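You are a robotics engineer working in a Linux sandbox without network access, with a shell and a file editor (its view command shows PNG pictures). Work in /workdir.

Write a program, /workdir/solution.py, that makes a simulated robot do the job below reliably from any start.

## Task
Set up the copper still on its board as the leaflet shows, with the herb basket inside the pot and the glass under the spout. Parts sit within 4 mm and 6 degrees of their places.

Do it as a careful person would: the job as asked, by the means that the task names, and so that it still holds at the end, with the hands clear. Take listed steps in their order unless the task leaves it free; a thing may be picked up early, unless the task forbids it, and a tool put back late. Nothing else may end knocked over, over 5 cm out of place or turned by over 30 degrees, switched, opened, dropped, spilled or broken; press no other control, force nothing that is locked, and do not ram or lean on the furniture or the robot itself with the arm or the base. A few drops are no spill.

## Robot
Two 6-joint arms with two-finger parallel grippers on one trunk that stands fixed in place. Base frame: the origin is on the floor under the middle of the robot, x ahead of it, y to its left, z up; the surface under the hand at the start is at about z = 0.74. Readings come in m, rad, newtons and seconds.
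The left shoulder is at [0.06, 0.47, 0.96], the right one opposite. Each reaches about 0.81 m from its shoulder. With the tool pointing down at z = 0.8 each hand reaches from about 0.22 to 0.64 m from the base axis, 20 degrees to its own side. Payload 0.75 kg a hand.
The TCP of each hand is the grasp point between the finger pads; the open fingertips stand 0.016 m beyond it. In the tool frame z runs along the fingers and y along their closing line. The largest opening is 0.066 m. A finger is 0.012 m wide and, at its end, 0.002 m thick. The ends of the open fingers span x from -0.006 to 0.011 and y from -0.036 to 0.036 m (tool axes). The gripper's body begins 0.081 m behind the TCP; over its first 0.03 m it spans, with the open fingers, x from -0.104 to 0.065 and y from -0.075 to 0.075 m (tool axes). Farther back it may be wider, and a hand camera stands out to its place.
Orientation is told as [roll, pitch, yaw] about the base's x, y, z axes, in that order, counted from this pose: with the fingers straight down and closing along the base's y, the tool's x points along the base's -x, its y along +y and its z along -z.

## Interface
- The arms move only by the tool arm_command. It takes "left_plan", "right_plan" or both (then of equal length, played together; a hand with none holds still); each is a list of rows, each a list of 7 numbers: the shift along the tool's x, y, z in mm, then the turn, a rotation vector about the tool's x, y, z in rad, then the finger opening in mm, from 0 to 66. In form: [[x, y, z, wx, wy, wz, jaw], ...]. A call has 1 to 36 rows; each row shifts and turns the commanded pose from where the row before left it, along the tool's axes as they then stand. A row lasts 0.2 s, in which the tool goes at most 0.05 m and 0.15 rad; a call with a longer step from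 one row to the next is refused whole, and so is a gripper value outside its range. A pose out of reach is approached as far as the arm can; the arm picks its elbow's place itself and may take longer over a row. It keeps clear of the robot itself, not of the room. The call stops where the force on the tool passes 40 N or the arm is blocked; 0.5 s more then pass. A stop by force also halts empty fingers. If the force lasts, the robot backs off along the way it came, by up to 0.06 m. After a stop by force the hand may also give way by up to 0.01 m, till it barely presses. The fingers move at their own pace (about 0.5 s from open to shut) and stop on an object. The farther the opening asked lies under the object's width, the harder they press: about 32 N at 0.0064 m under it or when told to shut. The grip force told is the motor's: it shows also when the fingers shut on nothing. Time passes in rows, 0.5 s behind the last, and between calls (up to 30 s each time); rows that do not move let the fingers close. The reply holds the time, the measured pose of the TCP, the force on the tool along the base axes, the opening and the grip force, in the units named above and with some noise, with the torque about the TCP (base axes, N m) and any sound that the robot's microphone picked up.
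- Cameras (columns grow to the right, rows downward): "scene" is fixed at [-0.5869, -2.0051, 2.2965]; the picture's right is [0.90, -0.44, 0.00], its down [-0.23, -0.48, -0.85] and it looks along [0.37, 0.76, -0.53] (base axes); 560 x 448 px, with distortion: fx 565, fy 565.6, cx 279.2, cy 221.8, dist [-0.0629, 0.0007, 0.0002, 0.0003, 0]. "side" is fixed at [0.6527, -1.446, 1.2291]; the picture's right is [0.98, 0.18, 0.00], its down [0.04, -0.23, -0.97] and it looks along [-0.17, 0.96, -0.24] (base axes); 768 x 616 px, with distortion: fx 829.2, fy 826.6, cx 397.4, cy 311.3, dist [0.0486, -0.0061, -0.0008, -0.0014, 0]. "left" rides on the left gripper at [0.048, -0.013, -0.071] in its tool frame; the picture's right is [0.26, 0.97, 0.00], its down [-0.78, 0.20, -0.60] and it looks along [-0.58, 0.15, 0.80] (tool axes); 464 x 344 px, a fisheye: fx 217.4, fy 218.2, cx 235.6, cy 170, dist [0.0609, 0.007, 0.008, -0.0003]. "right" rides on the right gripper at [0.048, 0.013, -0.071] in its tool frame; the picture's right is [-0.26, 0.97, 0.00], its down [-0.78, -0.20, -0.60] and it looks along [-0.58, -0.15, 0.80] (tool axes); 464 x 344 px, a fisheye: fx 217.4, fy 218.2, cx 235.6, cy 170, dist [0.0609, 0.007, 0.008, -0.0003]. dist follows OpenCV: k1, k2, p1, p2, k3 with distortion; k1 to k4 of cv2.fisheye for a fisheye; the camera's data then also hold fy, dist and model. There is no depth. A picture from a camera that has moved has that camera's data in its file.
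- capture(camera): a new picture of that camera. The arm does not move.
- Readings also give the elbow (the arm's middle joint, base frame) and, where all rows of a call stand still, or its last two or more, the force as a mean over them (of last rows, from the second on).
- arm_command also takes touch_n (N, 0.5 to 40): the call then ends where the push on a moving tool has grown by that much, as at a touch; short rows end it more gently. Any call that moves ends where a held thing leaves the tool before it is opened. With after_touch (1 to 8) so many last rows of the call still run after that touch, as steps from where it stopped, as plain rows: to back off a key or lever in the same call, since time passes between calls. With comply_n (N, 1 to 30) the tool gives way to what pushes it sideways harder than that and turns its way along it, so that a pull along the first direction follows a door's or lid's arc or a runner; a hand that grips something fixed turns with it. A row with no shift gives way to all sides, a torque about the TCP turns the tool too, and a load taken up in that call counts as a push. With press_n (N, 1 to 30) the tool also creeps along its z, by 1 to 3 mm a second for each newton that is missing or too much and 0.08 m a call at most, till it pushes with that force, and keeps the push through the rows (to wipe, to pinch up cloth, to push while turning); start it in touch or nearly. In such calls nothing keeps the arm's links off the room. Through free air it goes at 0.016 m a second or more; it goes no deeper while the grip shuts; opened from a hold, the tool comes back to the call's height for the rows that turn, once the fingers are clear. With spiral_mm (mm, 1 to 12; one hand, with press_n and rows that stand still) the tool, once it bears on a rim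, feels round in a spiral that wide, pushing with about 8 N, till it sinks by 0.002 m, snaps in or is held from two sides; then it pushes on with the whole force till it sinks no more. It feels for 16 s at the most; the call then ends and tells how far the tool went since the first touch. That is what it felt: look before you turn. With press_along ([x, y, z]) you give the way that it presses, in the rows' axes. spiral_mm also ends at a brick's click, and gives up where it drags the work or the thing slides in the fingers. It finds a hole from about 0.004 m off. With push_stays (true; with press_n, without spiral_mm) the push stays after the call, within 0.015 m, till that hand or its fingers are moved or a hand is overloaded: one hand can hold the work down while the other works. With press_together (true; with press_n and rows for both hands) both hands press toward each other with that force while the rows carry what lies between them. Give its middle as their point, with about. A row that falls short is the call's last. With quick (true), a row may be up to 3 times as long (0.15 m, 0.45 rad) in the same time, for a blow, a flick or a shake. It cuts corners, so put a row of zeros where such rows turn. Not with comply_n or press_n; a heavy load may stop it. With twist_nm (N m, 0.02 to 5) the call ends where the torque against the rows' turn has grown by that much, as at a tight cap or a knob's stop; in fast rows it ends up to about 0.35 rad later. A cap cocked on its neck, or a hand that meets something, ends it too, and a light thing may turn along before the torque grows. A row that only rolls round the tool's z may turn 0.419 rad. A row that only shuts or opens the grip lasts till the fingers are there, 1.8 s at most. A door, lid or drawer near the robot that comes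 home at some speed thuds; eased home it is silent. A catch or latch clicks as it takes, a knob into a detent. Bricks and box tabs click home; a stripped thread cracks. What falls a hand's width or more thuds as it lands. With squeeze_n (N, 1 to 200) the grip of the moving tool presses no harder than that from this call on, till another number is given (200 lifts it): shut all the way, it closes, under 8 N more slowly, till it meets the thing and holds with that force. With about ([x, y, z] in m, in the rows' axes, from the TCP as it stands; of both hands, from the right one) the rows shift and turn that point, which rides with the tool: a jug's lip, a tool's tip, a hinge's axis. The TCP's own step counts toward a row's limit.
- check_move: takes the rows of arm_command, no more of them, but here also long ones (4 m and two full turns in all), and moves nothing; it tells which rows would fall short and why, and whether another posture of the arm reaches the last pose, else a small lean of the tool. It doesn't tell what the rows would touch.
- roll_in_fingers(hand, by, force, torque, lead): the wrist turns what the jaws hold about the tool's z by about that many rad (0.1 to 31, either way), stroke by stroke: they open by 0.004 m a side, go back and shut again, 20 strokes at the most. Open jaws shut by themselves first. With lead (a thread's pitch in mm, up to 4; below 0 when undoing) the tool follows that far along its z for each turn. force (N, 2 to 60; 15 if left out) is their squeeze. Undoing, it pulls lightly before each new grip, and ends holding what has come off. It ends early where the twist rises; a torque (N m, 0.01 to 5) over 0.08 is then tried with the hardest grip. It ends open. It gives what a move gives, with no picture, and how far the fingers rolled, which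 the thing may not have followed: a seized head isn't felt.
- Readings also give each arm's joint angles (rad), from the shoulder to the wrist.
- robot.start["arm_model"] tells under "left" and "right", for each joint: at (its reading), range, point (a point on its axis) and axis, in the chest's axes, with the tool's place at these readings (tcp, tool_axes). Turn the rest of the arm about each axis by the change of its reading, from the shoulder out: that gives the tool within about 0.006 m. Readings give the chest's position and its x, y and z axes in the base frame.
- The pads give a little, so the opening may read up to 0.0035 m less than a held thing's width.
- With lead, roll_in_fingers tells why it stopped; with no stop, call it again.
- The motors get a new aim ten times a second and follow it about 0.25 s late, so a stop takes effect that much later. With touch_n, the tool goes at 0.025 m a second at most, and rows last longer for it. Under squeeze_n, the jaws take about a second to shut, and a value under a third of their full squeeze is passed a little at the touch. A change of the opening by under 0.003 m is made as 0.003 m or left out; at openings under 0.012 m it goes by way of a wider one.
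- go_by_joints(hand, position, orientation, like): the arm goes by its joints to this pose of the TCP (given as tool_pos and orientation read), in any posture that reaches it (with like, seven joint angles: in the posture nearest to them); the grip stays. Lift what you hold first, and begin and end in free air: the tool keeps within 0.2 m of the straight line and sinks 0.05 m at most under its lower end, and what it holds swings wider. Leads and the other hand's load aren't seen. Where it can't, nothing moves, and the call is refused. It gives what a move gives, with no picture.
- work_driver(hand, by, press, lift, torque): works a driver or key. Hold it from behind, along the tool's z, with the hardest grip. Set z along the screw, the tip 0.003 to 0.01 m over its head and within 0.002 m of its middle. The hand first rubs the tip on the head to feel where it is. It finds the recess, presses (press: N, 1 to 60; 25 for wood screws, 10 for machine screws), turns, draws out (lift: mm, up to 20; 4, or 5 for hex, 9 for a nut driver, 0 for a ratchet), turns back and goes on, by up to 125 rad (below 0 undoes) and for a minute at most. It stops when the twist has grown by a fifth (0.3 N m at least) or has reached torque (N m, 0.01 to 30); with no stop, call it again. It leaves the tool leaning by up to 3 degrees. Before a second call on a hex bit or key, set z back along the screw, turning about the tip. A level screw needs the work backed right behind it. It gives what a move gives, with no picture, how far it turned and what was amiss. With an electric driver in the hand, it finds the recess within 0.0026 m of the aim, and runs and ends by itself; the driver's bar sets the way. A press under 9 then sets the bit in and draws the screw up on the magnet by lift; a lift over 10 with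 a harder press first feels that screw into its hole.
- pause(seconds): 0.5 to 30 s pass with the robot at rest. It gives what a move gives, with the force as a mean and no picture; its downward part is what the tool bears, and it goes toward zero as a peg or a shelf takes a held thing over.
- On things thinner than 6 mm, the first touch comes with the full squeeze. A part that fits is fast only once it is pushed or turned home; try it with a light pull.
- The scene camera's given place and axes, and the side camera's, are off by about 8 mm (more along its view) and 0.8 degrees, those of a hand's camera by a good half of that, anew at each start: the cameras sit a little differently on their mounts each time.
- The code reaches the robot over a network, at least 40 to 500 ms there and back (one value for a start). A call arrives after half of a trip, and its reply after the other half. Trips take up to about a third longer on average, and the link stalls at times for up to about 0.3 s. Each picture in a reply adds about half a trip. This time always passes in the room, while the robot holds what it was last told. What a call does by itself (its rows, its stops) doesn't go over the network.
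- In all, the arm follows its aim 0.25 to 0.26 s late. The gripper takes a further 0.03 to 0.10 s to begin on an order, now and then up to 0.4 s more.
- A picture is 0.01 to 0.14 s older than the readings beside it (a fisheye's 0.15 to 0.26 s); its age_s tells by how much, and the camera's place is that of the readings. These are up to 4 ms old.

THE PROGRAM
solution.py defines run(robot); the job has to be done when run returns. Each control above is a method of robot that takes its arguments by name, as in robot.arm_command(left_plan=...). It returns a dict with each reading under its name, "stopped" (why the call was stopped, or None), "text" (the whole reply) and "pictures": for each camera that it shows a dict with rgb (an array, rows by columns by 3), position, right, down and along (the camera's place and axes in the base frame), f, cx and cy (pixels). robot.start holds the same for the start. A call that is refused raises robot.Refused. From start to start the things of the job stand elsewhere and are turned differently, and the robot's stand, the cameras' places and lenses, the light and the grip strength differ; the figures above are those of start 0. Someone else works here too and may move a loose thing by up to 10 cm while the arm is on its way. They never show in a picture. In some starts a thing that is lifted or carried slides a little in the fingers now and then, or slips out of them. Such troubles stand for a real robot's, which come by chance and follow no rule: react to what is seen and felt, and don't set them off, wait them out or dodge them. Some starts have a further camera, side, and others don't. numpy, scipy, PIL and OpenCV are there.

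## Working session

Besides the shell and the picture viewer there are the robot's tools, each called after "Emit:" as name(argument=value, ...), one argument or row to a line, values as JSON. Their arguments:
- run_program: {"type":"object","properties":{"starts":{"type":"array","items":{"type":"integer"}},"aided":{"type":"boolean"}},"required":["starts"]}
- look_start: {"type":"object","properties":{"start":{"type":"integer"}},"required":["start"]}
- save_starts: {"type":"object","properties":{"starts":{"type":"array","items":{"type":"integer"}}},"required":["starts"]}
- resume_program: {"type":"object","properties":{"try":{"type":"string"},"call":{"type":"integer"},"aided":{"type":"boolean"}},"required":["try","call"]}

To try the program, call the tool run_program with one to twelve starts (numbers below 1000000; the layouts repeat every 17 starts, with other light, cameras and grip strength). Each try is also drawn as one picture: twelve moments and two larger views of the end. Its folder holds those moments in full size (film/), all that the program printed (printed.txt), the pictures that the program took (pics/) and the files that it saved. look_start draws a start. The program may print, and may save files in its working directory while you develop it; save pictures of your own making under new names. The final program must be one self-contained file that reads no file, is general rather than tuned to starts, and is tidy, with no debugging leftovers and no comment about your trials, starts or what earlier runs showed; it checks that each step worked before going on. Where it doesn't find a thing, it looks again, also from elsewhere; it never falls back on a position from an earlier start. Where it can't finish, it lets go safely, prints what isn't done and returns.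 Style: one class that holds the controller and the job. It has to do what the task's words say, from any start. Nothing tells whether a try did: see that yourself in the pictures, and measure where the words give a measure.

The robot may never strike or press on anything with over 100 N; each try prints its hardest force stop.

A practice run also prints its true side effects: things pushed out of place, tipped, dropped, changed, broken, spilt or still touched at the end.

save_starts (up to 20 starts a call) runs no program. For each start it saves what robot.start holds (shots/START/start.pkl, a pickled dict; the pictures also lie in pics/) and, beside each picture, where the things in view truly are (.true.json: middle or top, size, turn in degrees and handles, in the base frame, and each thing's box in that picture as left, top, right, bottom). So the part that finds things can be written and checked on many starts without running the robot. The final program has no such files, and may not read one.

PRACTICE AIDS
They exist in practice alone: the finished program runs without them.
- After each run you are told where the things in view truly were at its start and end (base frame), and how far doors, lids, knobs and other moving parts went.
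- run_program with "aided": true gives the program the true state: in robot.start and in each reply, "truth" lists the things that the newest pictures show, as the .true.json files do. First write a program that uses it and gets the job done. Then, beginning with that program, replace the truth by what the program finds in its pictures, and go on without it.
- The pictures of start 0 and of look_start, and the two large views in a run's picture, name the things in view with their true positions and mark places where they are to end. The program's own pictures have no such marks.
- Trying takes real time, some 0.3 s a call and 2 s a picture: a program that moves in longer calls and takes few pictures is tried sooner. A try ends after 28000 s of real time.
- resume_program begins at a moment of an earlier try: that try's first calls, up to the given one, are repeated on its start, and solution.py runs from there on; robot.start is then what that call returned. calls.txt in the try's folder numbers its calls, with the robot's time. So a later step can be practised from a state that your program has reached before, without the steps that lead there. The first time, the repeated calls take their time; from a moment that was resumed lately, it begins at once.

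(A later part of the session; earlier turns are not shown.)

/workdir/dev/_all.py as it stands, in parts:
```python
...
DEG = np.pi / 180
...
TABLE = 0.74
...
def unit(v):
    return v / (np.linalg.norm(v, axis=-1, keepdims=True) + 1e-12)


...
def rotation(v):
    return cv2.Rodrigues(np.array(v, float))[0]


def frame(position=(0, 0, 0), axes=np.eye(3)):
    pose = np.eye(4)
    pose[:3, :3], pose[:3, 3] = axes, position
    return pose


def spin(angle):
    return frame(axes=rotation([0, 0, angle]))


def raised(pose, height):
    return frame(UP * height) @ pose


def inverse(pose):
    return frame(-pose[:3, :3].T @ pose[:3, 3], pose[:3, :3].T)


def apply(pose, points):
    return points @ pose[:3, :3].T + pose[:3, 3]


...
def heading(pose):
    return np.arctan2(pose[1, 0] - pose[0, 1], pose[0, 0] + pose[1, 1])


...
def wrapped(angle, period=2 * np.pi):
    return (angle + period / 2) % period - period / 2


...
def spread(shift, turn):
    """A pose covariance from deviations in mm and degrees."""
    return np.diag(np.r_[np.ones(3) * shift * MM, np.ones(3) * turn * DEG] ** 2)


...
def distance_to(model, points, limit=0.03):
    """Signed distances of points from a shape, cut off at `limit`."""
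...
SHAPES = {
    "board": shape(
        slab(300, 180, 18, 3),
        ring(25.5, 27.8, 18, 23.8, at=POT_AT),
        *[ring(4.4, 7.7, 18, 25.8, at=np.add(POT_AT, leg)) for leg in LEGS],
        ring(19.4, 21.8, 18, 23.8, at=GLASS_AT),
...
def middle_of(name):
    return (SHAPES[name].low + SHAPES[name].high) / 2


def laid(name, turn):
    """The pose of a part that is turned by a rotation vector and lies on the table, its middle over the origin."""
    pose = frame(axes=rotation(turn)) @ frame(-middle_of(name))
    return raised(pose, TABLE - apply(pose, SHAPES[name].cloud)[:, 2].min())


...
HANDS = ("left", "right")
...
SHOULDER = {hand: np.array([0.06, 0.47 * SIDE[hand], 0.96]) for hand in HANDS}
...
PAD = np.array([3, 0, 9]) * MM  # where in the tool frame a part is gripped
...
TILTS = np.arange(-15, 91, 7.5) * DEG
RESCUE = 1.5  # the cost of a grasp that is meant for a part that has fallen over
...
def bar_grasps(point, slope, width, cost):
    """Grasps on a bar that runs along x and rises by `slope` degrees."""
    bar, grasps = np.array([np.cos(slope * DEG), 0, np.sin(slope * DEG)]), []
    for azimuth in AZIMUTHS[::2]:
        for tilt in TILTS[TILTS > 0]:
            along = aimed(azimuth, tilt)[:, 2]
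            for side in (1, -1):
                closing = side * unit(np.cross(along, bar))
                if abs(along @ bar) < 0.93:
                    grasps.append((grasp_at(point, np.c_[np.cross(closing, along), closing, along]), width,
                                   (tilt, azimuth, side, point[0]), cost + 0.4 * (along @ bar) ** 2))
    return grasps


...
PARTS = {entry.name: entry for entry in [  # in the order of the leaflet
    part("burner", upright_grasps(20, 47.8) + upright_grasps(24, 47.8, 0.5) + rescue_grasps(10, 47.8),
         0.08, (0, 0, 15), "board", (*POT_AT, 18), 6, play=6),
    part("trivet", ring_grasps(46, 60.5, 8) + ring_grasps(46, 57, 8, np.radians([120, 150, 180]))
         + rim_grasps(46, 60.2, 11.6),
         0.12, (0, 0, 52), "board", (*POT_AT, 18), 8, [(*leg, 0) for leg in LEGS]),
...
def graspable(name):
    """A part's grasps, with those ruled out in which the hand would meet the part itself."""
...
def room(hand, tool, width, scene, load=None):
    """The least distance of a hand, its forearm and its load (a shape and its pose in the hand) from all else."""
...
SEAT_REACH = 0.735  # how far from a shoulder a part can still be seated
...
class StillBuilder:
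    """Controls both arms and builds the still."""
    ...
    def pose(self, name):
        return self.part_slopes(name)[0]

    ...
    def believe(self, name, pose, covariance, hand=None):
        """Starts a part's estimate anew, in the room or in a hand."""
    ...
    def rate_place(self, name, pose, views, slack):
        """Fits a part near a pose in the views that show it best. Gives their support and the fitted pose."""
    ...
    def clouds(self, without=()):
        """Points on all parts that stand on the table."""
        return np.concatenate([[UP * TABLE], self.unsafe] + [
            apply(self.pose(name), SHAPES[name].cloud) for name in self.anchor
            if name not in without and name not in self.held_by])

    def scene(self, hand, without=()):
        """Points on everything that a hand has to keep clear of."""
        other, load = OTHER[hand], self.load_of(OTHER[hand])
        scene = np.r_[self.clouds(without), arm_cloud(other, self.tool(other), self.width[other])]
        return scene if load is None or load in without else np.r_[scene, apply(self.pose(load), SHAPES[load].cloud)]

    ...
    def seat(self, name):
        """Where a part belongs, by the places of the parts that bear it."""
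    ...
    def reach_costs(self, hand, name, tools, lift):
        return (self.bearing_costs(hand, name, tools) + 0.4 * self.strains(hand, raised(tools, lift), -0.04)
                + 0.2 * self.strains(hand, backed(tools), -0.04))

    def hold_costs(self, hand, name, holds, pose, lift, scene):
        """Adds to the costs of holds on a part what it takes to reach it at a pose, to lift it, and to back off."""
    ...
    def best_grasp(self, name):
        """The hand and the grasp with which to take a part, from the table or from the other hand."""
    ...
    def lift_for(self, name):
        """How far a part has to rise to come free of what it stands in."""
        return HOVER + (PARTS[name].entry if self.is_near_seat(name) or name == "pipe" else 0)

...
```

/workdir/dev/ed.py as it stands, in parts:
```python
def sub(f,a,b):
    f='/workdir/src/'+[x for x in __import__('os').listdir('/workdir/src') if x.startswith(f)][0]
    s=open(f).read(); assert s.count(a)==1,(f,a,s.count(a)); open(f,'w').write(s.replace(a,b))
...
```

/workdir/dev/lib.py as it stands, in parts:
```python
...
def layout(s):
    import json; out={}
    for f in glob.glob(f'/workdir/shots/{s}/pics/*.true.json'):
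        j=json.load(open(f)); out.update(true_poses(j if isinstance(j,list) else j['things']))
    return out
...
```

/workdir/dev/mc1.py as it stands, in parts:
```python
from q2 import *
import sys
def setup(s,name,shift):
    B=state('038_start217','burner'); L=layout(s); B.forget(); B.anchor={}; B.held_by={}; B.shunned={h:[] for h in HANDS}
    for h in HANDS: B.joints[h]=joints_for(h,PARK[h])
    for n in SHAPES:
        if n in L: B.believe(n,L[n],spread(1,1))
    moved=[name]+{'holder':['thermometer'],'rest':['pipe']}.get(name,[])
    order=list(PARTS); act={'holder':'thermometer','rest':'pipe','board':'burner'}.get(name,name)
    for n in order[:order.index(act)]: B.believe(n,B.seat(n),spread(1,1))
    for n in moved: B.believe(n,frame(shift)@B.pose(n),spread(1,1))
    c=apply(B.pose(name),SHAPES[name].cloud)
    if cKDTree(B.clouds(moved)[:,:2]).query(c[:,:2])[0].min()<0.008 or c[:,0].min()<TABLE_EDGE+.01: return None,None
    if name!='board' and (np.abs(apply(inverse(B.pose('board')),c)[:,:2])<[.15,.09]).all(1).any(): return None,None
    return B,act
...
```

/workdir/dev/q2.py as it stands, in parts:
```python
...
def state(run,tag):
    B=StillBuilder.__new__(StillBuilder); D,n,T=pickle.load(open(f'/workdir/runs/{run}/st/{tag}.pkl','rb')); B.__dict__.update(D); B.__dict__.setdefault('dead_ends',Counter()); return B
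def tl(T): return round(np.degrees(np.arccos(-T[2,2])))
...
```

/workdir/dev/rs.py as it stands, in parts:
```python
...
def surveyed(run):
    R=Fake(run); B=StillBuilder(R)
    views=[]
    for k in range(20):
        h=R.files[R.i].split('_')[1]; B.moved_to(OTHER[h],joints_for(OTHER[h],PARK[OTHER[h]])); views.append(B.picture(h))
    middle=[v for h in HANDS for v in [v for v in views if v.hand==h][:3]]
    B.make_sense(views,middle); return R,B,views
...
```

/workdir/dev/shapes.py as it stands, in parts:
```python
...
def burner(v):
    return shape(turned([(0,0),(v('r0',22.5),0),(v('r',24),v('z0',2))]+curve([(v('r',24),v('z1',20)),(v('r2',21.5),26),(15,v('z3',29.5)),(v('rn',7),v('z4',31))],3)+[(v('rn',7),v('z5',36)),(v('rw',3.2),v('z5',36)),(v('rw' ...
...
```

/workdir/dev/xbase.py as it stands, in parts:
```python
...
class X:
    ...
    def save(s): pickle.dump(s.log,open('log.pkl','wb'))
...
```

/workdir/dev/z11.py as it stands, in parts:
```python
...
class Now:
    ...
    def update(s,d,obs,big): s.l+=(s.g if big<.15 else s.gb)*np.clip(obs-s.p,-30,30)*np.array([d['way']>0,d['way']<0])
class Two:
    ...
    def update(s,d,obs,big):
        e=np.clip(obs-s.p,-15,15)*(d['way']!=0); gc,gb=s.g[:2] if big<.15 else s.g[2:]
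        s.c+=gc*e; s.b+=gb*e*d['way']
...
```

View /workdir/runs/052_start243/film.png

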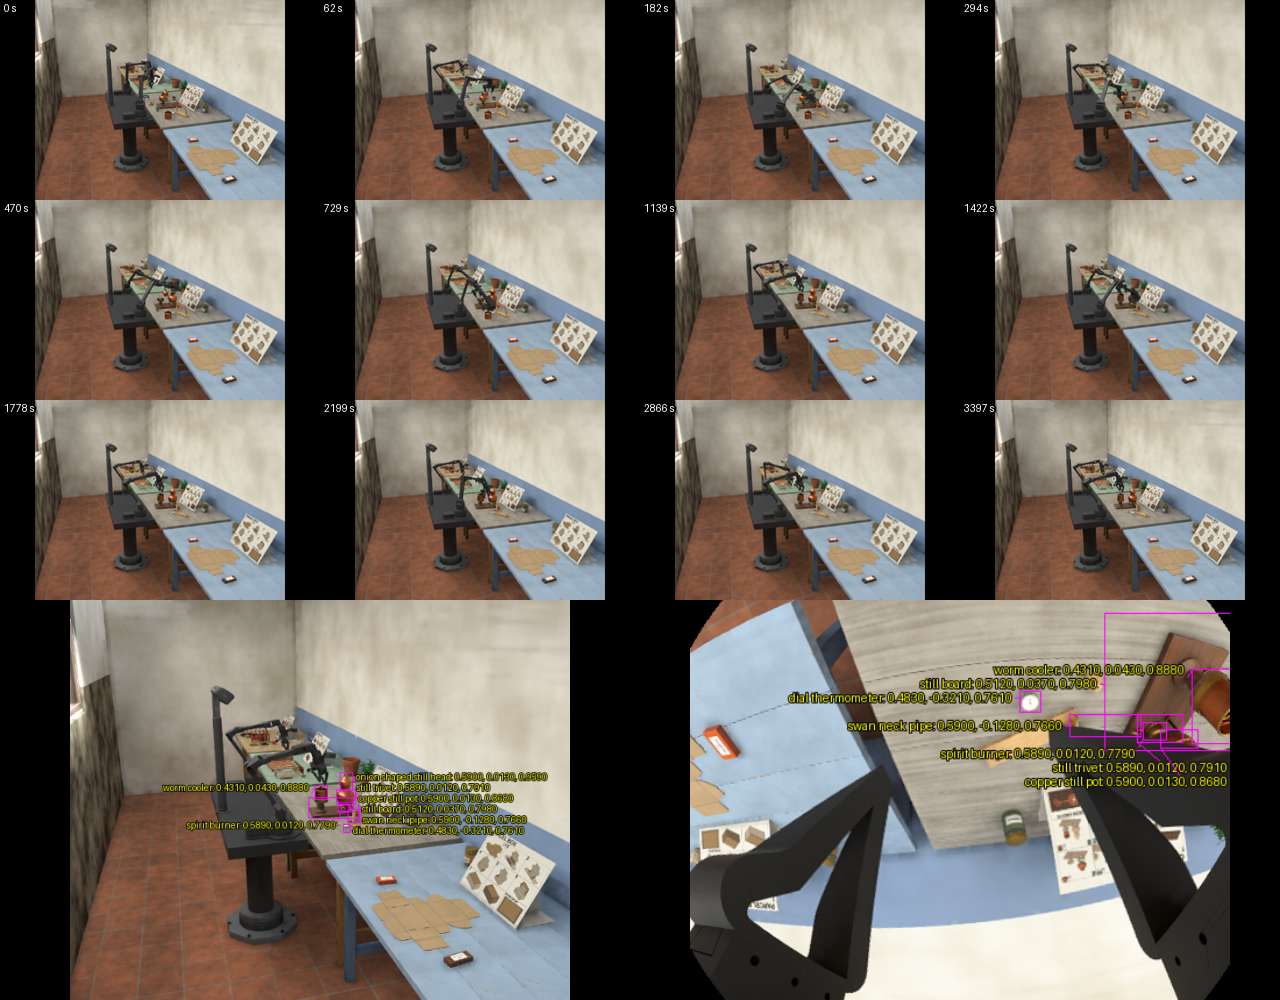

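```bash
cd /workdir; cat runs/052_start243/printed.txt | uniq -c; ls runs/052_start243/pics/*.png | wc -l; ls runs/052_start243/film; grep -n go_by runs/052_start243/calls.txt; tail -3 runs/052_start243/calls.txt
```

```text
      1 Trouble with the trivet: the trivet's seat is too far for the left arm
      1 Trouble with the cooler: the cooler is not where it was
      1 Trouble with the pipe: the right arm was stopped: stopped in row 13 (right hand): the held thing left the tool; the commanded pose is now the measured one
     22 Trouble with the pipe: no hand can bring the pipe to its place
      1 Giving up: the pipe cannot be brought to its place
      1 Not in place: pipe, thermometer
448
00_0s.png
01_62s.png
02_182s.png
03_294s.png
04_470s.png
05_729s.png
06_1139s.png
07_1422s.png
08_1778s.png
09_2199s.png
10_2866s.png
11_3397s.png
1:1 0.8 s go_by_joints
2:2 1.7 s go_by_joints
448:448 950.9 s go_by_joints
449:449 951.7 s go_by_joints
1105 3394.6 s arm_command
1106 3395.8 s arm_command
1107 3397.1 s arm_command
```

```bash
cd /workdir; python - <<'E'
from PIL import Image
import glob,os
fs=sorted(glob.glob('runs/052_start243/pics/*.png'),key=lambda f:int(os.path.basename(f).split('_')[0]))
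print([os.path.basename(f)[:-4] for f in fs[190:230]])
ims=[Image.open(f).rotate(180) for f in fs[-7:-1]]
W,H=ims[0].size
o=Image.new('RGB',(3*W,2*H))
for i,m in enumerate(ims): o.paste(m,((i%3)*W,(i//3)*H))
o.save('dev/a.png')
E
```

```text
['487_right', '492_right', '502_right', '504_right', '506_right', '508_right', '510_left', '518_right', '520_right', '522_right', '525_right', '527_left', '534_right', '536_right', '538_right', '542_left', '544_left', '546_left', '548_left', '550_left', '552_left', '554_left', '556_left', '558_left', '560_left', '563_right', '565_right', '568_right', '570_right', '572_right', '574_right', '576_right', '578_right', '580_right', '582_right', '586_right', '588_left', '595_right', '597_right', '599_right']
```

View /workdir/dev/a.png

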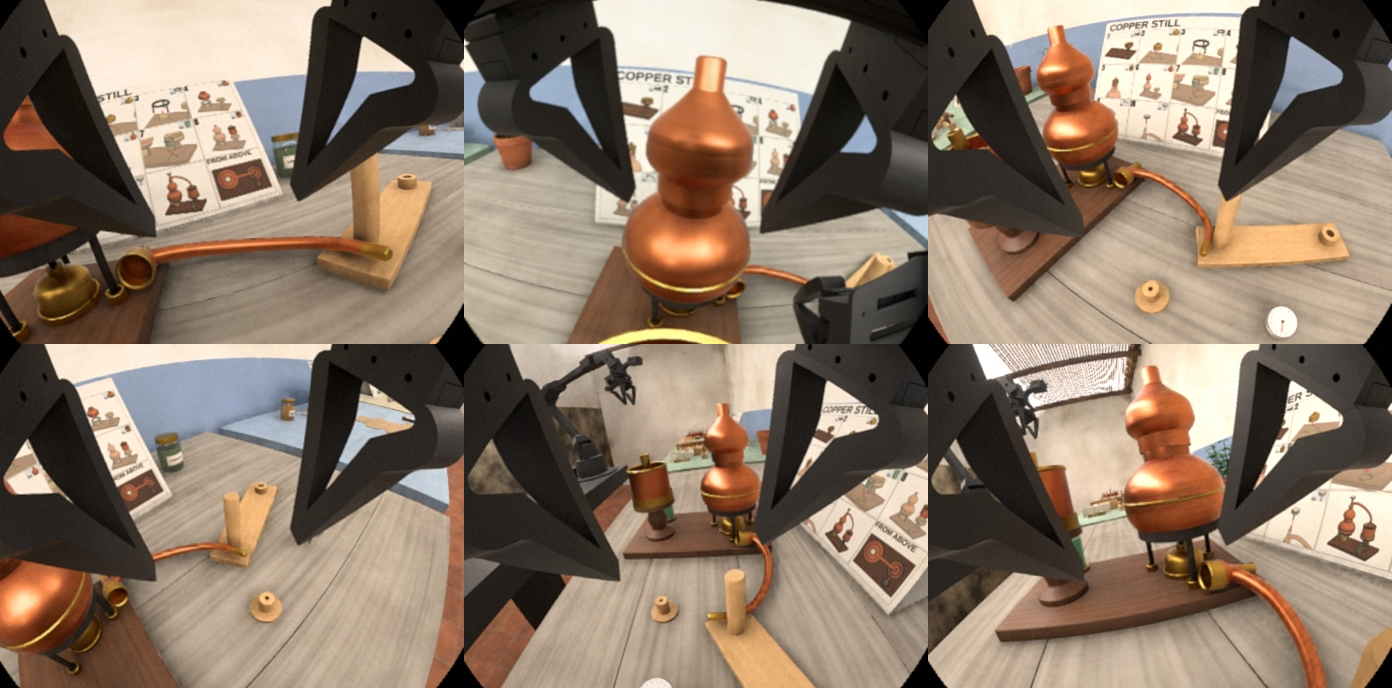

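```bash
cd /workdir/dev; export OMP_NUM_THREADS=1 OPENBLAS_NUM_THREADS=1; cat > p243.py <<'E'
from mc1 import *
def make():
    B,_=setup(5,'rest',[0,0,0]); L=layout(5)
    B.believe('board',frame([0.512,0.037,TABLE])@spin(heading(L['board'])),spread(1,1))
    for n in list(PARTS)[:7]: B.believe(n,B.seat(n),spread(1,1))
    B.berth=B.pose('board')[:3,3]; B.seat_reach=SEAT_REACH
    P=frame([0.59,-0.128,0.768])@spin(-86*DEG)@frame(axes=rotation([0,4*DEG,0]))@frame(axes=rotation([-np.pi/2,0,0]))@frame(-middle_of('pipe'))
    B.believe('pipe',P,spread(1,1)); return B
if __name__=='__main__':
    B=make(); n='pipe'; P=B.pose(n); print(B.pose('pot')[:3,3],P)
    part=graspable(n); scene=B.clouds([n])
    for h in HANDS:
        r=part.cost+B.reach_costs(h,n,P@part.frames,B.lift_for(n)); c=B.hold_costs(h,n,(part.frames,part.opening,part.cost),P,B.lift_for(n),scene)
        print(h,len(c),'self-free',np.isfinite(part.cost).sum(),'reach',np.isfinite(r).sum(),'room',np.isfinite(c).sum())
        for i in np.argsort(c)[:min(12,np.isfinite(c).sum())]: print('   ',c[i].round(1),'part tilt',tl(part.frames[i]),'world',tl(P@part.frames[i]),apply(part.frames[i],PAD)*1e3)
        for i in np.argsort(r)[:min(6,np.isfinite(r).sum())]: print('  r',r[i].round(1),'part tilt',tl(part.frames[i]),'world',tl(P@part.frames[i]),apply(part.frames[i],PAD)*1e3,round(room(h,P@part.frames[i],part.opening[i],scene)*1e3,1))
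    t=time.time()
    try: print(B.best_grasp(n))
    except Failure as e: print(e)
    print(time.time()-t)
E
python p243.py; ls *.py | tr '\n' ' '; grep -ln "pipe" *.py
```

```text
_all.py ba.py ba2.py build.py c1.py cfg.py crop.py d1.py d2.py e1.py e2.py e27.py e28.py e29.py e3.py e30.py e31.py e32.py e33.py e34.py e35.py e36.py e37.py e38.py e39.py e4.py e40.py e41.py e5.py e6.py e7.py ed.py ends.py ends2.py f1.py f2.py f3.py f4.py fb.py fm.py fr.py fr2.py g1.py g2.py g3.py g4.py g5.py g6.py geom.py h1.py k1.py k2.py k3.py k4.py lib.py low1.py low2.py m1.py m2.py m3.py m4.py mc1.py mc2.py off.py p1.py p2.py p233.py p233b.py p243.py p3.py p4.py p5.py p6.py p7.py pl.py q1.py q2.py q3.py r1.py r2.py r3.py rs.py s1.py s2.py shapes.py sheet.py so1.py so2.py so3.py solution_023.py solution_034.py solution_037.py solution_042.py solution_052.py sum.py sv.py t1.py t2.py t3.py t4.py t5.py t6.py t7.py t8.py tail_log.py tail_palm.py tail_probe.py tail_survey.py tail_x.py th1.py th10.py th2.py th3.py th4.py th5.py th6.py th7.py th8.py th9.py truth.py v.py x1.py x2.py x3.py xbase.py y1.py y2.py z1.py z10.py z11.py z12.py z13.py z14.py z15.py z16.py z17.py z18.py z19.py z2.py z20.py z21.py z22.py z23.py z24.py z25.py z26.py z27.py z28.py z3.py z4.py z40.py z41.py z42.py z43.py z5.py z6.py z7.py z8.py z9.py zo.py zoom.py _all.py
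ba.py
ba2.py
e3.py
e32.py
e33.py
e35.py
e40.py
ends.py
ends2.py
fr.py
low1.py
m3.py
mc1.py
p1.py
p2.py
p233.py
p233b.py
p243.py
p7.py
shapes.py
solution_023.py
solution_034.py
solution_037.py
solution_042.py
solution_052.py
t2.py
t3.py
t4.py
tail_log.py
th10.py
th6.py
th9.py
truth.py
x1.py
z13.py
z15.py
z19.py
z25.py
z28.py
z40.py
z42.pyTraceback (most recent call last):
  File "/workdir/dev/p243.py", line 10, in <module>
    B=make(); n='pipe'; P=B.pose(n); print(B.pose('pot')[:3,3],P)
  File "/workdir/dev/p243.py", line 3, in make
    B,_=setup(5,'rest',[0,0,0]); L=layout(5)
        ~~~~~^^^^^^^^^^^^^^^^^^
  File "/workdir/dev/mc1.py", line 11, in setup
    for n in moved: B.believe(n,frame(shift)@B.pose(n),spread(1,1))
                                             ~~~~~~^^^
  File "/workdir/dev/_all.py", line 1190, in pose
    return self.part_slopes(name)[0]
           ~~~~~~~~~~~~~~~~^^^^^^
  File "/workdir/dev/_all.py", line 1182, in part_slopes
    pose, slopes = self.own_pose(name), np.zeros((6, len(self.state)))
                   ~~~~~~~~~~~~~^^^^^^
  File "/workdir/dev/_all.py", line 1179, in own_pose
    return self.anchor[name] @ nudge(self.state[self.slot[name]])
           ~~~~~~~~~~~^^^^^^
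KeyError: 'rest'
```

```bash
cd /workdir/dev; export OMP_NUM_THREADS=1 OPENBLAS_NUM_THREADS=1; cat > lay.py <<'E'
from q2 import *
out={}
for f in sorted(glob.glob('/workdir/runs/*/st/burner.pkl')):
    run=f.split('/')[3]; s=int(run.split('start')[1])%17
    try: B=state(run,'burner')
    except Exception as e: continue
    if len(B.anchor)==12:
        L={n:B.pose(n) for n in B.anchor}; T=layout(s)
        flip=abs(wrapped(heading(L['rest'])-heading(L['pipe'])))>1
        if flip: print('flipped rest',run)
        if all(np.linalg.norm(L[n][:3,3]-T[n][:3,3])<.02 for n in T if n in L) and not flip: L.update({n:T[n] for n in T if n in L}); out[s]=L
print(sorted(out)); pickle.dump(out,open('layouts.pkl','wb'))
for s in sorted(out): print(s,*[f"{n} {out[s][n][:2,3].round(2)} {round(np.degrees(heading(out[s][n])))}" for n in ('board','rest','holder','thermometer')])
E
python lay.py
```

```text
flipped rest 038_start151
[0, 2, 3, 4, 5, 6, 7, 8, 9, 10, 11, 12, 13, 14, 15, 16]
0 board [ 0.47 -0.02] -165 rest [ 0.55 -0.34] -86 holder [ 0.46 -0.28] -90 thermometer [ 0.64 -0.3 ] 118
2 board [0.59 0.08] -94 rest [ 0.59 -0.22] -78 holder [ 0.46 -0.18] -90 thermometer [ 0.41 -0.12] 31
3 board [ 0.49 -0.18] 177 rest [ 0.54 -0.41] -93 holder [ 0.42 -0.34] -90 thermometer [ 0.47 -0.45] -77
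4 board [ 0.51 -0.  ] 164 rest [ 0.62 -0.29] -89 holder [ 0.46 -0.18] -90 thermometer [ 0.5  -0.25] 179
5 board [0.55 0.04] 176 rest [ 0.6 -0.3] -67 holder [ 0.46 -0.18] -90 thermometer [ 0.48 -0.32] 4
6 board [ 0.49 -0.12] -86 rest [ 0.61 -0.43] -97 holder [ 0.46 -0.34] -90 thermometer [ 0.38 -0.35] 55
7 board [0.55 0.07] 2 rest [ 0.6  -0.18] -98 holder [ 0.46 -0.18] -90 thermometer [ 0.51 -0.39] -133
8 board [ 0.44 -0.  ] 177 rest [ 0.59 -0.24] -74 holder [ 0.46 -0.18] -90 thermometer [ 0.39 -0.22] 173
9 board [ 0.56 -0.05] -113 rest [ 0.6  -0.37] -81 holder [ 0.46 -0.28] -90 thermometer [ 0.32 -0.13] -92
10 board [ 0.45 -0.01] 85 rest [ 0.56 -0.36] -98 holder [ 0.46 -0.24] -90 thermometer [ 0.63 -0.02] 12
11 board [ 0.43 -0.08] 2 rest [ 0.58 -0.36] -90 holder [ 0.46 -0.29] 0 thermometer [ 0.65 -0.18] -85
12 board [ 0.47 -0.06] -90 rest [ 0.56 -0.41] -100 holder [ 0.46 -0.29] 0 thermometer [ 0.61 -0.12] 2
13 board [ 0.44 -0.03] -89 rest [ 0.67 -0.24] -84 holder [ 0.46 -0.24] -90 thermometer [ 0.36 -0.22] -39
14 board [ 0.46 -0.13] -93 rest [ 0.63 -0.41] -90 holder [ 0.52 -0.34] -90 thermometer [ 0.7  -0.44] 93
15 board [ 0.44 -0.04] -92 rest [ 0.67 -0.27] -86 holder [ 0.46 -0.28] -90 thermometer [ 0.62 -0.11] 13
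16 board [ 0.48 -0.04] -92 rest [ 0.59 -0.38] -101 holder [ 0.46 -0.28] -90 thermometer [ 0.29 -0.27] 137
```

```bash
cd /workdir/dev; export OMP_NUM_THREADS=1 OPENBLAS_NUM_THREADS=1; sed -i "s/L=layout(s); B.forget()/L=LAY.get(s) or layout(s); B.berth=L['board'][:3,3]; B.seat_reach=SEAT_REACH; B.forget()/; s/^import sys/import sys\nLAY=pickle.load(open('\/workdir\/dev\/layouts.pkl','rb'))/" mc1.py; python p243.py
```

```text
[0.59 0.01 0.82] [[ 0.07 -0.    1.    0.52]
 [-1.    0.07  0.07 -0.06]
 [-0.07 -1.    0.    0.77]
 [ 0.    0.    0.    1.  ]]
left 2264 self-free 2012 reach 0 room 0
right 2264 self-free 2012 reach 10 room 0
  r 4.0 part tilt 120 world 44 [ 0.  0. 84.] -4.6
  r 4.1 part tilt 135 world 48 [ 0.  0. 84.] -12.5
  r 4.2 part tilt 135 world 45 [ 0.  0. 84.] -13.0
  r 4.2 part tilt 120 world 35 [ 0.  0. 84.] -13.0
  r 5.8 part tilt 105 world 37 [ 0.  0. 84.] -6.0
  r 7.3 part tilt 90 world 49 [125.    0.   84.8] -10.5
no hand can bring the pipe to its place
7.968477487564087
```

```bash
cd /workdir/dev; export OMP_NUM_THREADS=1 OPENBLAS_NUM_THREADS=1; cat > mc3.py <<'E'
from mc1 import *
def fallen(k,n='pipe'):
    R=np.random.default_rng(k)
    while True:
        s=R.choice(list(LAY)); B,_=setup(s,'rest' if n=='pipe' else n,[0,0,0]) 
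        if B is None:
            B,_=setup(s,'burner',[0,0,0])
            if B is None: continue
            for m in list(PARTS)[:list(PARTS).index(n)]: B.believe(m,B.seat(m),spread(1,1))
        a,b=apply(B.pose(n),middle_of(n)),apply(B.seat(n),middle_of(n)); scene=B.clouds([n])[1:]
        for _ in range(5):
            c=a+R.uniform(.1,.8)*(b-a)+R.normal(0,.04,3)
            if n=='pipe': rest=laid(n,[R.choice([-1,1])*np.pi/2,0,0])
            else: rest=laid(n,[R.choice(LIE[n])*DEG,0,0])
            P=frame([*c[:2],0])@spin(R.uniform(0,6.28))@rest
            for h in (0,.012,.018):
                if distance_to(SHAPES[n],apply(inverse(raised(P,h)),scene[np.linalg.norm(scene[:,:2]-c[:2],axis=1)<.14])).min(initial=1)>-.0005:
                    B.believe(n,raised(P,h),spread(1,1)); return B,s
LIE={'burner':[0,90,180,125],'trivet':[0,180,180,90],'pot':[0,115],'basket':[0,85],'head':[0,75,115],'glass':[0,86,86,180],'cooler':[0,90],'thermometer':[64,64,180]}
if __name__=='__main__':
    n=sys.argv[3] if len(sys.argv)>3 else 'pipe'
    for k in eval(sys.argv[1]):
        B,s=fallen(k,n); P=B.pose(n); c=apply(P,middle_of(n)); t=time.time()
        ways=[]; bw=B.best_way
        def spy(*a): ways.append(bw(*a)); return ways[-1]
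        B.best_way=spy
        try:
            h,_,i=B.best_grasp(n); f=PARTS[n].frames[i]; w=ways[-1]; r=f"ok {h} cost {w.cost:.1f} {'direct' if w.stopover is None else 'air' if w.stopover[2,3]>TABLE+.02 else 'table'} at {(apply(f,PAD)*1e3).round()} tilt {tl(f)}"
        except Failure as e: r='FAIL'
        out=unit((c-SHOULDER['right'])*[1,1,0])
        print(k,'L',s,c[:2].round(2),'r',min(np.linalg.norm((c-SHOULDER[h])[:2]) for h in HANDS).round(2),'arch out',(P[:3,2]@out).round(1),r,round(time.time()-t),flush=True)
E
(timeout 550 python mc3.py "range(0,40)" > /tmp/a.txt &  timeout 550 python mc3.py "range(40,80)" > /tmp/b.txt; wait); cat /tmp/a.txt /tmp/b.txt
```

```text
0 L 9 [ 0.63 -0.23] r 0.62 arch out 0.4 ok right cost 11.5 air at [ 0.  0. 84.] tilt 120 14
1 L 0 [ 0.51 -0.16] r 0.54 arch out 0.9 ok right cost 18.1 direct at [125.   0.  85.] tilt 90 9
2 L 9 [ 0.63 -0.28] r 0.6 arch out -0.6 ok right cost 9.4 air at [ 85.   0. 107.] tilt 45 27
3 L 14 [ 0.61 -0.35] r 0.56 arch out -0.6 ok right cost 1.0 direct at [ 85.   0. 107.] tilt 75 2
4 L 10 [ 0.57 -0.17] r 0.59 arch out 1.0 ok right cost 7.8 air at [ 0.  0. 84.] tilt 105 17
5 L 8 [ 0.59 -0.14] r 0.63 arch out 0.9 ok right cost 8.2 air at [ 0.  0. 84.] tilt 135 29
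6 L 0 [ 0.57 -0.15] r 0.6 arch out -0.6 ok right cost 3.5 direct at [ 85.   0. 107.] tilt 82 10
7 L 9 [ 0.56 -0.29] r 0.53 arch out 1.0 ok right cost 5.3 air at [ 28.   0. 116.] tilt 90 26
8 L 10 [ 0.55 -0.17] r 0.57 arch out 0.9 ok right cost 3.0 direct at [ 52.   0. 117.] tilt 90 8
9 L 7 [ 0.69 -0.11] r 0.73 arch out -1.0 ok right cost 16.9 direct at [ 52.   0. 117.] tilt 60 13
10 L 14 [ 0.56 -0.32] r 0.52 arch out 0.5 ok right cost 4.1 air at [ 28.   0. 116.] tilt 82 31
11 L 16 [ 0.58 -0.3 ] r 0.54 arch out 0.2 ok right cost 5.2 air at [ 85.   0. 107.] tilt 90 25
12 L 4 [ 0.61 -0.28] r 0.58 arch out -0.5 ok right cost 8.7 air at [ 85.   0. 107.] tilt 90 41
13 L 11 [ 0.58 -0.28] r 0.56 arch out -0.2 ok right cost 1.2 direct at [ 28.   0. 116.] tilt 68 2
14 L 16 [ 0.5  -0.38] r 0.45 arch out -0.1 ok right cost 3.8 air at [ 52.   0. 117.] tilt 82 26
15 L 11 [ 0.42 -0.19] r 0.45 arch out 0.3 ok right cost 4.8 air at [ 52.   0. 117.] tilt 82 49
16 L 2 [ 0.64 -0.06] r 0.71 arch out -0.5 ok right cost 6.9 air at [ 0.  0. 84.] tilt 90 14
17 L 10 [ 0.51 -0.33] r 0.47 arch out 0.9 ok right cost 2.4 direct at [ 28.   0. 116.] tilt 90 9
18 L 11 [ 0.51 -0.22] r 0.52 arch out -0.1 ok right cost 1.0 direct at [ 85.   0. 107.] tilt 90 1
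19 L 4 [ 0.52 -0.09] r 0.6 arch out -0.9 ok right cost 5.9 air at [ 28.   0. 116.] tilt 60 33
20 L 11 [ 0.57 -0.22] r 0.57 arch out 0.0 ok right cost 2.1 direct at [ 28.   0. 116.] tilt 90 1
21 L 5 [ 0.5  -0.06] r 0.6 arch out -0.8 ok right cost 0.9 direct at [ 52.   0. 117.] tilt 75 2
22 L 14 [ 0.54 -0.36] r 0.49 arch out 0.3 ok right cost 1.1 direct at [ 85.   0. 107.] tilt 90 1
23 L 13 [ 0.64 -0.15] r 0.66 arch out 1.0 ok right cost 8.3 air at [ 0.  0. 84.] tilt 135 22
24 L 7 [ 0.58 -0.12] r 0.63 arch out 0.7 ok right cost 6.2 air at [ 85.   0. 107.] tilt 90 8
25 L 2 [ 0.57 -0.28] r 0.54 arch out -0.8 ok right cost 3.8 air at [ 85.   0. 107.] tilt 68 51
26 L 9 [ 0.64 -0.22] r 0.63 arch out -0.1 ok right cost 4.5 direct at [ 28.   0. 116.] tilt 60 10
27 L 13 [ 0.64 -0.21] r 0.63 arch out -1.0 ok right cost 3.9 air at [ 85.   0. 107.] tilt 75 26
28 L 8 [ 0.47 -0.1 ] r 0.55 arch out 1.0 ok right cost 4.8 direct at [ 0.  0. 84.] tilt 105 10
29 L 11 [ 0.52 -0.22] r 0.52 arch out 0.2 ok right cost 2.4 direct at [ 85.   0. 107.] tilt 82 10
40 L 2 [ 0.65 -0.12] r 0.69 arch out 0.2 ok right cost 4.1 air at [ 52.   0. 117.] tilt 82 27
41 L 8 [ 0.47 -0.19] r 0.5 arch out -1.0 ok right cost 0.9 direct at [ 85.   0. 107.] tilt 75 2
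42 L 12 [ 0.56 -0.23] r 0.55 arch out -0.6 ok right cost 4.9 air at [ 52.   0. 117.] tilt 90 24
43 L 2 [ 0.58 -0.16] r 0.6 arch out 1.0 ok right cost 7.0 air at [ 0.  0. 84.] tilt 120 12
44 L 8 [ 0.52 -0.17] r 0.54 arch out -0.9 ok right cost 4.5 air at [ 52.   0. 117.] tilt 52 46
45 L 11 [ 0.5  -0.35] r 0.46 arch out -0.6 ok right cost 0.1 direct at [ 52.   0. 117.] tilt 75 2
46 L 2 [ 0.58 -0.14] r 0.62 arch out -0.0 ok right cost 4.7 air at [ 52.   0. 117.] tilt 82 28
47 L 12 [ 0.44 -0.27] r 0.43 arch out 1.0 ok right cost 4.5 air at [ 28.   0. 116.] tilt 75 23
48 L 16 [ 0.52 -0.19] r 0.54 arch out -0.0 ok right cost 3.9 air at [ 52.   0. 117.] tilt 82 34
49 L 13 [ 0.69 -0.14] r 0.71 arch out 0.6 ok right cost 14.6 air at [125.   0.  85.] tilt 90 11
50 L 14 [ 0.55 -0.27] r 0.53 arch out -0.5 ok right cost 5.5 direct at [125.   0.  85.] tilt 90 11
51 L 7 [ 0.66 -0.13] r 0.69 arch out 0.7 ok right cost 7.7 air at [ 0.  0. 84.] tilt 135 15
52 L 6 [ 0.63 -0.33] r 0.59 arch out 0.4 ok right cost 8.8 air at [ 85.   0. 107.] tilt 82 24
53 L 14 [ 0.57 -0.28] r 0.55 arch out 0.6 ok right cost 3.0 direct at [ 85.   0. 107.] tilt 82 9
54 L 5 [ 0.62 -0.08] r 0.68 arch out -0.8 ok right cost 8.3 air at [ 85.   0. 107.] tilt 75 31
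55 L 15 [ 0.63 -0.22] r 0.62 arch out 0.1 ok right cost 2.4 direct at [ 52.   0. 117.] tilt 90 9
56 L 3 [ 0.61 -0.35] r 0.56 arch out 1.0 ok right cost 3.3 direct at [ 85.   0. 107.] tilt 90 11
57 L 12 [ 0.59 -0.21] r 0.59 arch out 0.5 ok right cost 6.9 air at [ 28.   0. 116.] tilt 90 23
58 L 2 [ 0.6  -0.14] r 0.63 arch out 0.9 ok right cost 7.6 air at [ 0.  0. 84.] tilt 120 11
59 L 14 [ 0.6  -0.22] r 0.6 arch out 0.5 ok right cost 5.9 air at [ 0.  0. 84.] tilt 90 15
60 L 16 [ 0.61 -0.39] r 0.56 arch out 0.2 ok right cost 0.3 direct at [ 52.   0. 117.] tilt 82 1
61 L 7 [ 0.54 -0.05] r 0.64 arch out 0.7 ok right cost 5.8 direct at [ 0.  0. 84.] tilt 105 9
62 L 0 [ 0.49 -0.17] r 0.52 arch out -0.9 ok right cost 1.3 direct at [ 52.   0. 117.] tilt 90 2
63 L 0 [ 0.43 -0.1 ] r 0.52 arch out 0.3 ok right cost 1.6 direct at [ 52.   0. 117.] tilt 75 1
64 L 2 [ 0.57 -0.08] r 0.64 arch out -0.6 ok right cost 5.1 direct at [125.   0.  85.] tilt 90 9
65 L 16 [ 0.6  -0.29] r 0.57 arch out 0.1 ok right cost 2.2 direct at [ 85.   0. 107.] tilt 82 1
66 L 15 [ 0.53 -0.18] r 0.55 arch out 0.1 ok right cost 4.7 air at [ 52.   0. 117.] tilt 90 28
67 L 14 [ 0.6  -0.37] r 0.55 arch out -0.6 ok right cost 0.8 direct at [ 52.   0. 117.] tilt 82 3
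68 L 0 [ 0.55 -0.34] r 0.5 arch out 1.0 ok right cost 2.7 direct at [ 85.   0. 107.] tilt 90 10
69 L 13 [ 0.67 -0.17] r 0.68 arch out -1.0 ok right cost 4.4 air at [ 28.   0. 116.] tilt 60 24
70 L 8 [ 0.54 -0.12] r 0.59 arch out -0.8 ok right cost 6.6 air at [ 85.   0. 107.] tilt 82 36
71 L 15 [ 0.62 -0.18] r 0.63 arch out 0.2 ok right cost 9.4 air at [ 85.   0. 107.] tilt 82 22
72 L 15 [ 0.67 -0.31] r 0.63 arch out 1.0 ok right cost 7.3 air at [ 0.  0. 84.] tilt 135 12
73 L 9 [ 0.56 -0.34] r 0.51 arch out -0.5 ok right cost 0.8 direct at [ 52.   0. 117.] tilt 90 2
```

```bash
cd /workdir/dev; export OMP_NUM_THREADS=1 OPENBLAS_NUM_THREADS=1; cat ed.py; python - <<'E'
from ed import *
sub('5_','''    """Grasps on a bar that runs along x and rises by `slope` degrees."""''','''    """Grasps on a bar that runs along x and rises by `slope` degrees; those from below are for a fallen part."""''')
sub('5_','''        for tilt in TILTS[TILTS > 0]:
            along''','''        for tilt in np.r_[TILTS[TILTS > 0], np.arange(100, 151, 10) * DEG]:
            extra = 0.5 * RESCUE * (tilt > 95 * DEG)
            along''')
sub('5_','''(tilt, azimuth, side, point[0]), cost + 0.4 * (along @ bar) ** 2))''','''(tilt, azimuth, side, point[0]), cost + extra + 0.4 * (along @ bar) ** 2))''')
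E
python p243.py; (timeout 400 python mc3.py "[0,1,4,5,7,16,23,28]" > /tmp/a.txt &  timeout 400 python mc3.py "[43,49,51,58,59,61,72,71]" > /tmp/b.txt; wait); cat /tmp/a.txt /tmp/b.txt
```

```text
def sub(f,a,b):
    f='/workdir/src/'+[x for x in __import__('os').listdir('/workdir/src') if x.startswith(f)][0]
    s=open(f).read(); assert s.count(a)==1,(f,a,s.count(a)); open(f,'w').write(s.replace(a,b))
def rep(f,a,b,new):
    f='/workdir/src/'+[x for x in __import__('os').listdir('/workdir/src') if x.startswith(f)][0]
    s=open(f).read(); i=s.index(a); j=s.index(b,i+1) if b else len(s); open(f,'w').write(s[:i]+new+s[j:])
[0.59 0.01 0.82] [[ 0.07 -0.    1.    0.52]
 [-1.    0.07  0.07 -0.06]
 [-0.07 -1.    0.    0.77]
 [ 0.    0.    0.    1.  ]]
left 3346 self-free 2619 reach 0 room 0
right 3346 self-free 2619 reach 185 room 53
    2.6 part tilt 140 world 51 [ 85.    0.  107.1]
    2.9 part tilt 120 world 35 [ 52.    0.  116.8]
    3.2 part tilt 120 world 44 [ 28.   0. 116.]
    3.2 part tilt 130 world 44 [ 52.    0.  116.8]
    3.2 part tilt 150 world 62 [ 52.    0.  116.8]
    3.4 part tilt 140 world 50 [ 85.    0.  107.1]
    3.6 part tilt 150 world 60 [ 85.    0.  107.1]
    3.6 part tilt 140 world 50 [ 85.    0.  107.1]
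    3.7 part tilt 130 world 40 [ 85.    0.  107.1]
    4.0 part tilt 140 world 53 [ 52.    0.  116.8]
    4.9 part tilt 110 world 39 [ 28.   0. 116.]
    4.9 part tilt 110 world 39 [ 28.   0. 116.]
  r 1.5 part tilt 150 world 60 [ 52.    0.  116.8] -7.7
  r 1.5 part tilt 150 world 60 [ 52.    0.  116.8] 1.0
  r 1.5 part tilt 140 world 50 [ 52.    0.  116.8] -15.1
  r 1.6 part tilt 150 world 62 [ 52.    0.  116.8] 3.0
  r 1.6 part tilt 150 world 62 [ 52.    0.  116.8] -8.0
  r 1.6 part tilt 120 world 55 [ 52.    0.  116.8] -21.0
('right', 'pipe', np.int64(1857))
28.95517873764038
0 L 9 [ 0.63 -0.23] r 0.62 arch out 0.4 ok right cost 11.5 air at [ 0.  0. 84.] tilt 120 19
1 L 0 [ 0.51 -0.16] r 0.54 arch out 0.9 ok right cost 5.5 direct at [ 52.   0. 117.] tilt 110 13
4 L 10 [ 0.57 -0.17] r 0.59 arch out 1.0 ok right cost 3.7 direct at [ 52.   0. 117.] tilt 110 12
5 L 8 [ 0.59 -0.14] r 0.63 arch out 0.9 ok right cost 7.5 air at [ 52.   0. 117.] tilt 130 41
7 L 9 [ 0.56 -0.29] r 0.53 arch out 1.0 ok right cost 5.1 air at [ 28.   0. 116.] tilt 100 32
16 L 2 [ 0.64 -0.06] r 0.71 arch out -0.5 ok right cost 6.9 air at [ 0.  0. 84.] tilt 90 15
23 L 13 [ 0.64 -0.15] r 0.66 arch out 1.0 ok right cost 8.3 air at [ 0.  0. 84.] tilt 135 19
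28 L 8 [ 0.47 -0.1 ] r 0.55 arch out 1.0 ok right cost 4.8 direct at [ 0.  0. 84.] tilt 105 11
43 L 2 [ 0.58 -0.16] r 0.6 arch out 1.0 ok right cost 4.9 air at [ 52.   0. 117.] tilt 120 40
49 L 13 [ 0.69 -0.14] r 0.71 arch out 0.6 ok right cost 13.6 air at [125.   0.  85.] tilt 100 13
51 L 7 [ 0.66 -0.13] r 0.69 arch out 0.7 ok right cost 7.7 air at [ 0.  0. 84.] tilt 135 18
58 L 2 [ 0.6  -0.14] r 0.63 arch out 0.9 ok right cost 5.0 air at [ 52.   0. 117.] tilt 120 35
59 L 14 [ 0.6  -0.22] r 0.6 arch out 0.5 ok right cost 5.9 air at [ 0.  0. 84.] tilt 90 29
61 L 7 [ 0.54 -0.05] r 0.64 arch out 0.7 ok right cost 5.8 direct at [ 0.  0. 84.] tilt 105 9
72 L 15 [ 0.67 -0.31] r 0.63 arch out 1.0 ok right cost 7.5 air at [ 52.   0. 117.] tilt 130 24
71 L 15 [ 0.62 -0.18] r 0.63 arch out 0.2 ok right cost 6.9 air at [ 85.   0. 107.] tilt 110 15
```

```bash
cd /workdir/dev; export OMP_NUM_THREADS=1 OPENBLAS_NUM_THREADS=1; cat > n1.py <<'E'
from mc1 import *
for s in sorted(LAY):
    B,_=setup(s,'burner',[0,0,0])
    if B is None: print(s,'none'); continue
    for m in list(PARTS)[:7]: B.believe(m,B.seat(m),spread(1,1))
    ways=[]; bw=B.best_way
    def spy(*a): ways.append(bw(*a)); return ways[-1]
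    B.best_way=spy; t=time.time(); n='pipe'
    h,_,i=B.best_grasp(n); f=PARTS[n].frames[i]; w=ways[-1]; print(s,f"{h} cost {w.cost:.1f} {'direct' if w.stopover is None else 'air'} at {(apply(f,PAD)*1e3).round()} tilt {tl(f)}",round(time.time()-t),flush=True)
E
python n1.py; cd ..; for r in 023 034 035 037 042 052; do cat runs/${r}_*/printed.txt; done | grep -c "left the tool"; for r in 023 034 035 037 042 052; do grep -H "left the tool" runs/${r}_*/printed.txt; done | sed 's/; the comm.*//; s/runs\///; s/\/printed.txt:Trouble with the//; s/the held thing left the tool//'
```

```text
0 right cost 0.4 direct at [ 52.   0. 117.] tilt 45 6
2 right cost 3.3 air at [ 85.   0. 107.] tilt 30 35
3 right cost 0.2 direct at [ 52.   0. 117.] tilt 23 7
4 right cost 3.9 direct at [ 52.   0. 117.] tilt 75 32
5 right cost 4.0 air at [ 52.   0. 117.] tilt 15 31
6 right cost 0.2 direct at [ 52.   0. 117.] tilt 38 5
7 right cost 1.2 direct at [ 52.   0. 117.] tilt 82 3
8 right cost 1.6 direct at [ 52.   0. 117.] tilt 75 3
9 right cost 0.4 direct at [ 52.   0. 117.] tilt 90 4
10 right cost 1.4 direct at [ 52.   0. 117.] tilt 52 4
11 right cost 0.2 direct at [ 52.   0. 117.] tilt 30 6
12 right cost 0.2 direct at [ 52.   0. 117.] tilt 68 6
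13 right cost 0.2 direct at [ 52.   0. 117.] tilt 45 3
14 right cost 0.1 direct at [ 52.   0. 117.] tilt 30 6
15 right cost 0.2 direct at [ 52.   0. 117.] tilt 45 3
16 right cost 0.2 direct at [ 52.   0. 117.] tilt 75 5
17
023_start45 pipe: the right arm was stopped: stopped in row 6 (right hand): 
034_start200 burner: the left arm was stopped: stopped in row 5 (left hand): 
034_start200 pot: the left arm was stopped: stopped in row 6 (left hand): 
034_start200 cooler: the right arm was stopped: stopped in row 9 (right hand): 
034_start207 cooler: the right arm was stopped: stopped in row 5 (right hand): 
034_start207 pipe: the right arm was stopped: stopped in row 6 (right hand): 
035_start208 burner: the left arm was stopped: stopped in row 11 (left hand): 
035_start208 trivet: the right arm was stopped: stopped in row 5 (right hand): 
037_start217 basket: the left arm was stopped: stopped in row 6 (left hand): 
037_start217 basket: the left arm was stopped: stopped in row 14 (left hand): 
037_start219 trivet: the left arm was stopped: stopped in row 9 (left hand): 
037_start220 basket: the left arm was stopped: stopped in row 6 (left hand): 
037_start221 pot: the left arm was stopped: stopped in row 5 (left hand): 
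042_start225 head: the left arm was stopped: stopped in row 4 (left hand): 
042_start226 trivet: the left arm was stopped: stopped in row 6 (left hand): 
052_start233 cooler: the right arm was stopped: stopped in row 5 (right hand): 
052_start243 pipe: the right arm was stopped: stopped in row 13 (right hand): 
```

```bash
cd /workdir/dev; export OMP_NUM_THREADS=1 OPENBLAS_NUM_THREADS=1; cat > rs2.py <<'E'
from rs import *
po=StillBuilder.places_of
def spy(self,name,*a):
    for p in po(self,name,*a):
        if name=='rest': print(np.round(p[:3],2),(p[3][:3,3]*1e3).round(),round(np.degrees(heading(p[3]))))
        yield p
StillBuilder.places_of=spy
R,B,views=surveyed('052_start233')
P=B.pose('rest')
for Q in (P,P@spin(np.pi)):
    print(round(np.degrees(heading(Q))),B.rate_place('rest',Q,views,4)[0])
E
python rs2.py
```

```text
[0.1  0.48 0.61] [ 554. -421.  740.] 79
[0.1  0.48 0.61] [ 554. -420.  740.] -101
[0.09 0.48 0.35] [ 549. -456.  740.] 80
[0.09 0.48 0.4 ] [ 559. -395.  740.] -101
[0.08 0.48 0.25] [ 546. -475.  740.] 80
[0.08 0.48 0.34] [ 551. -444.  740.] -99
80 0.6049254711689441
-100 0.7213463123486964
```

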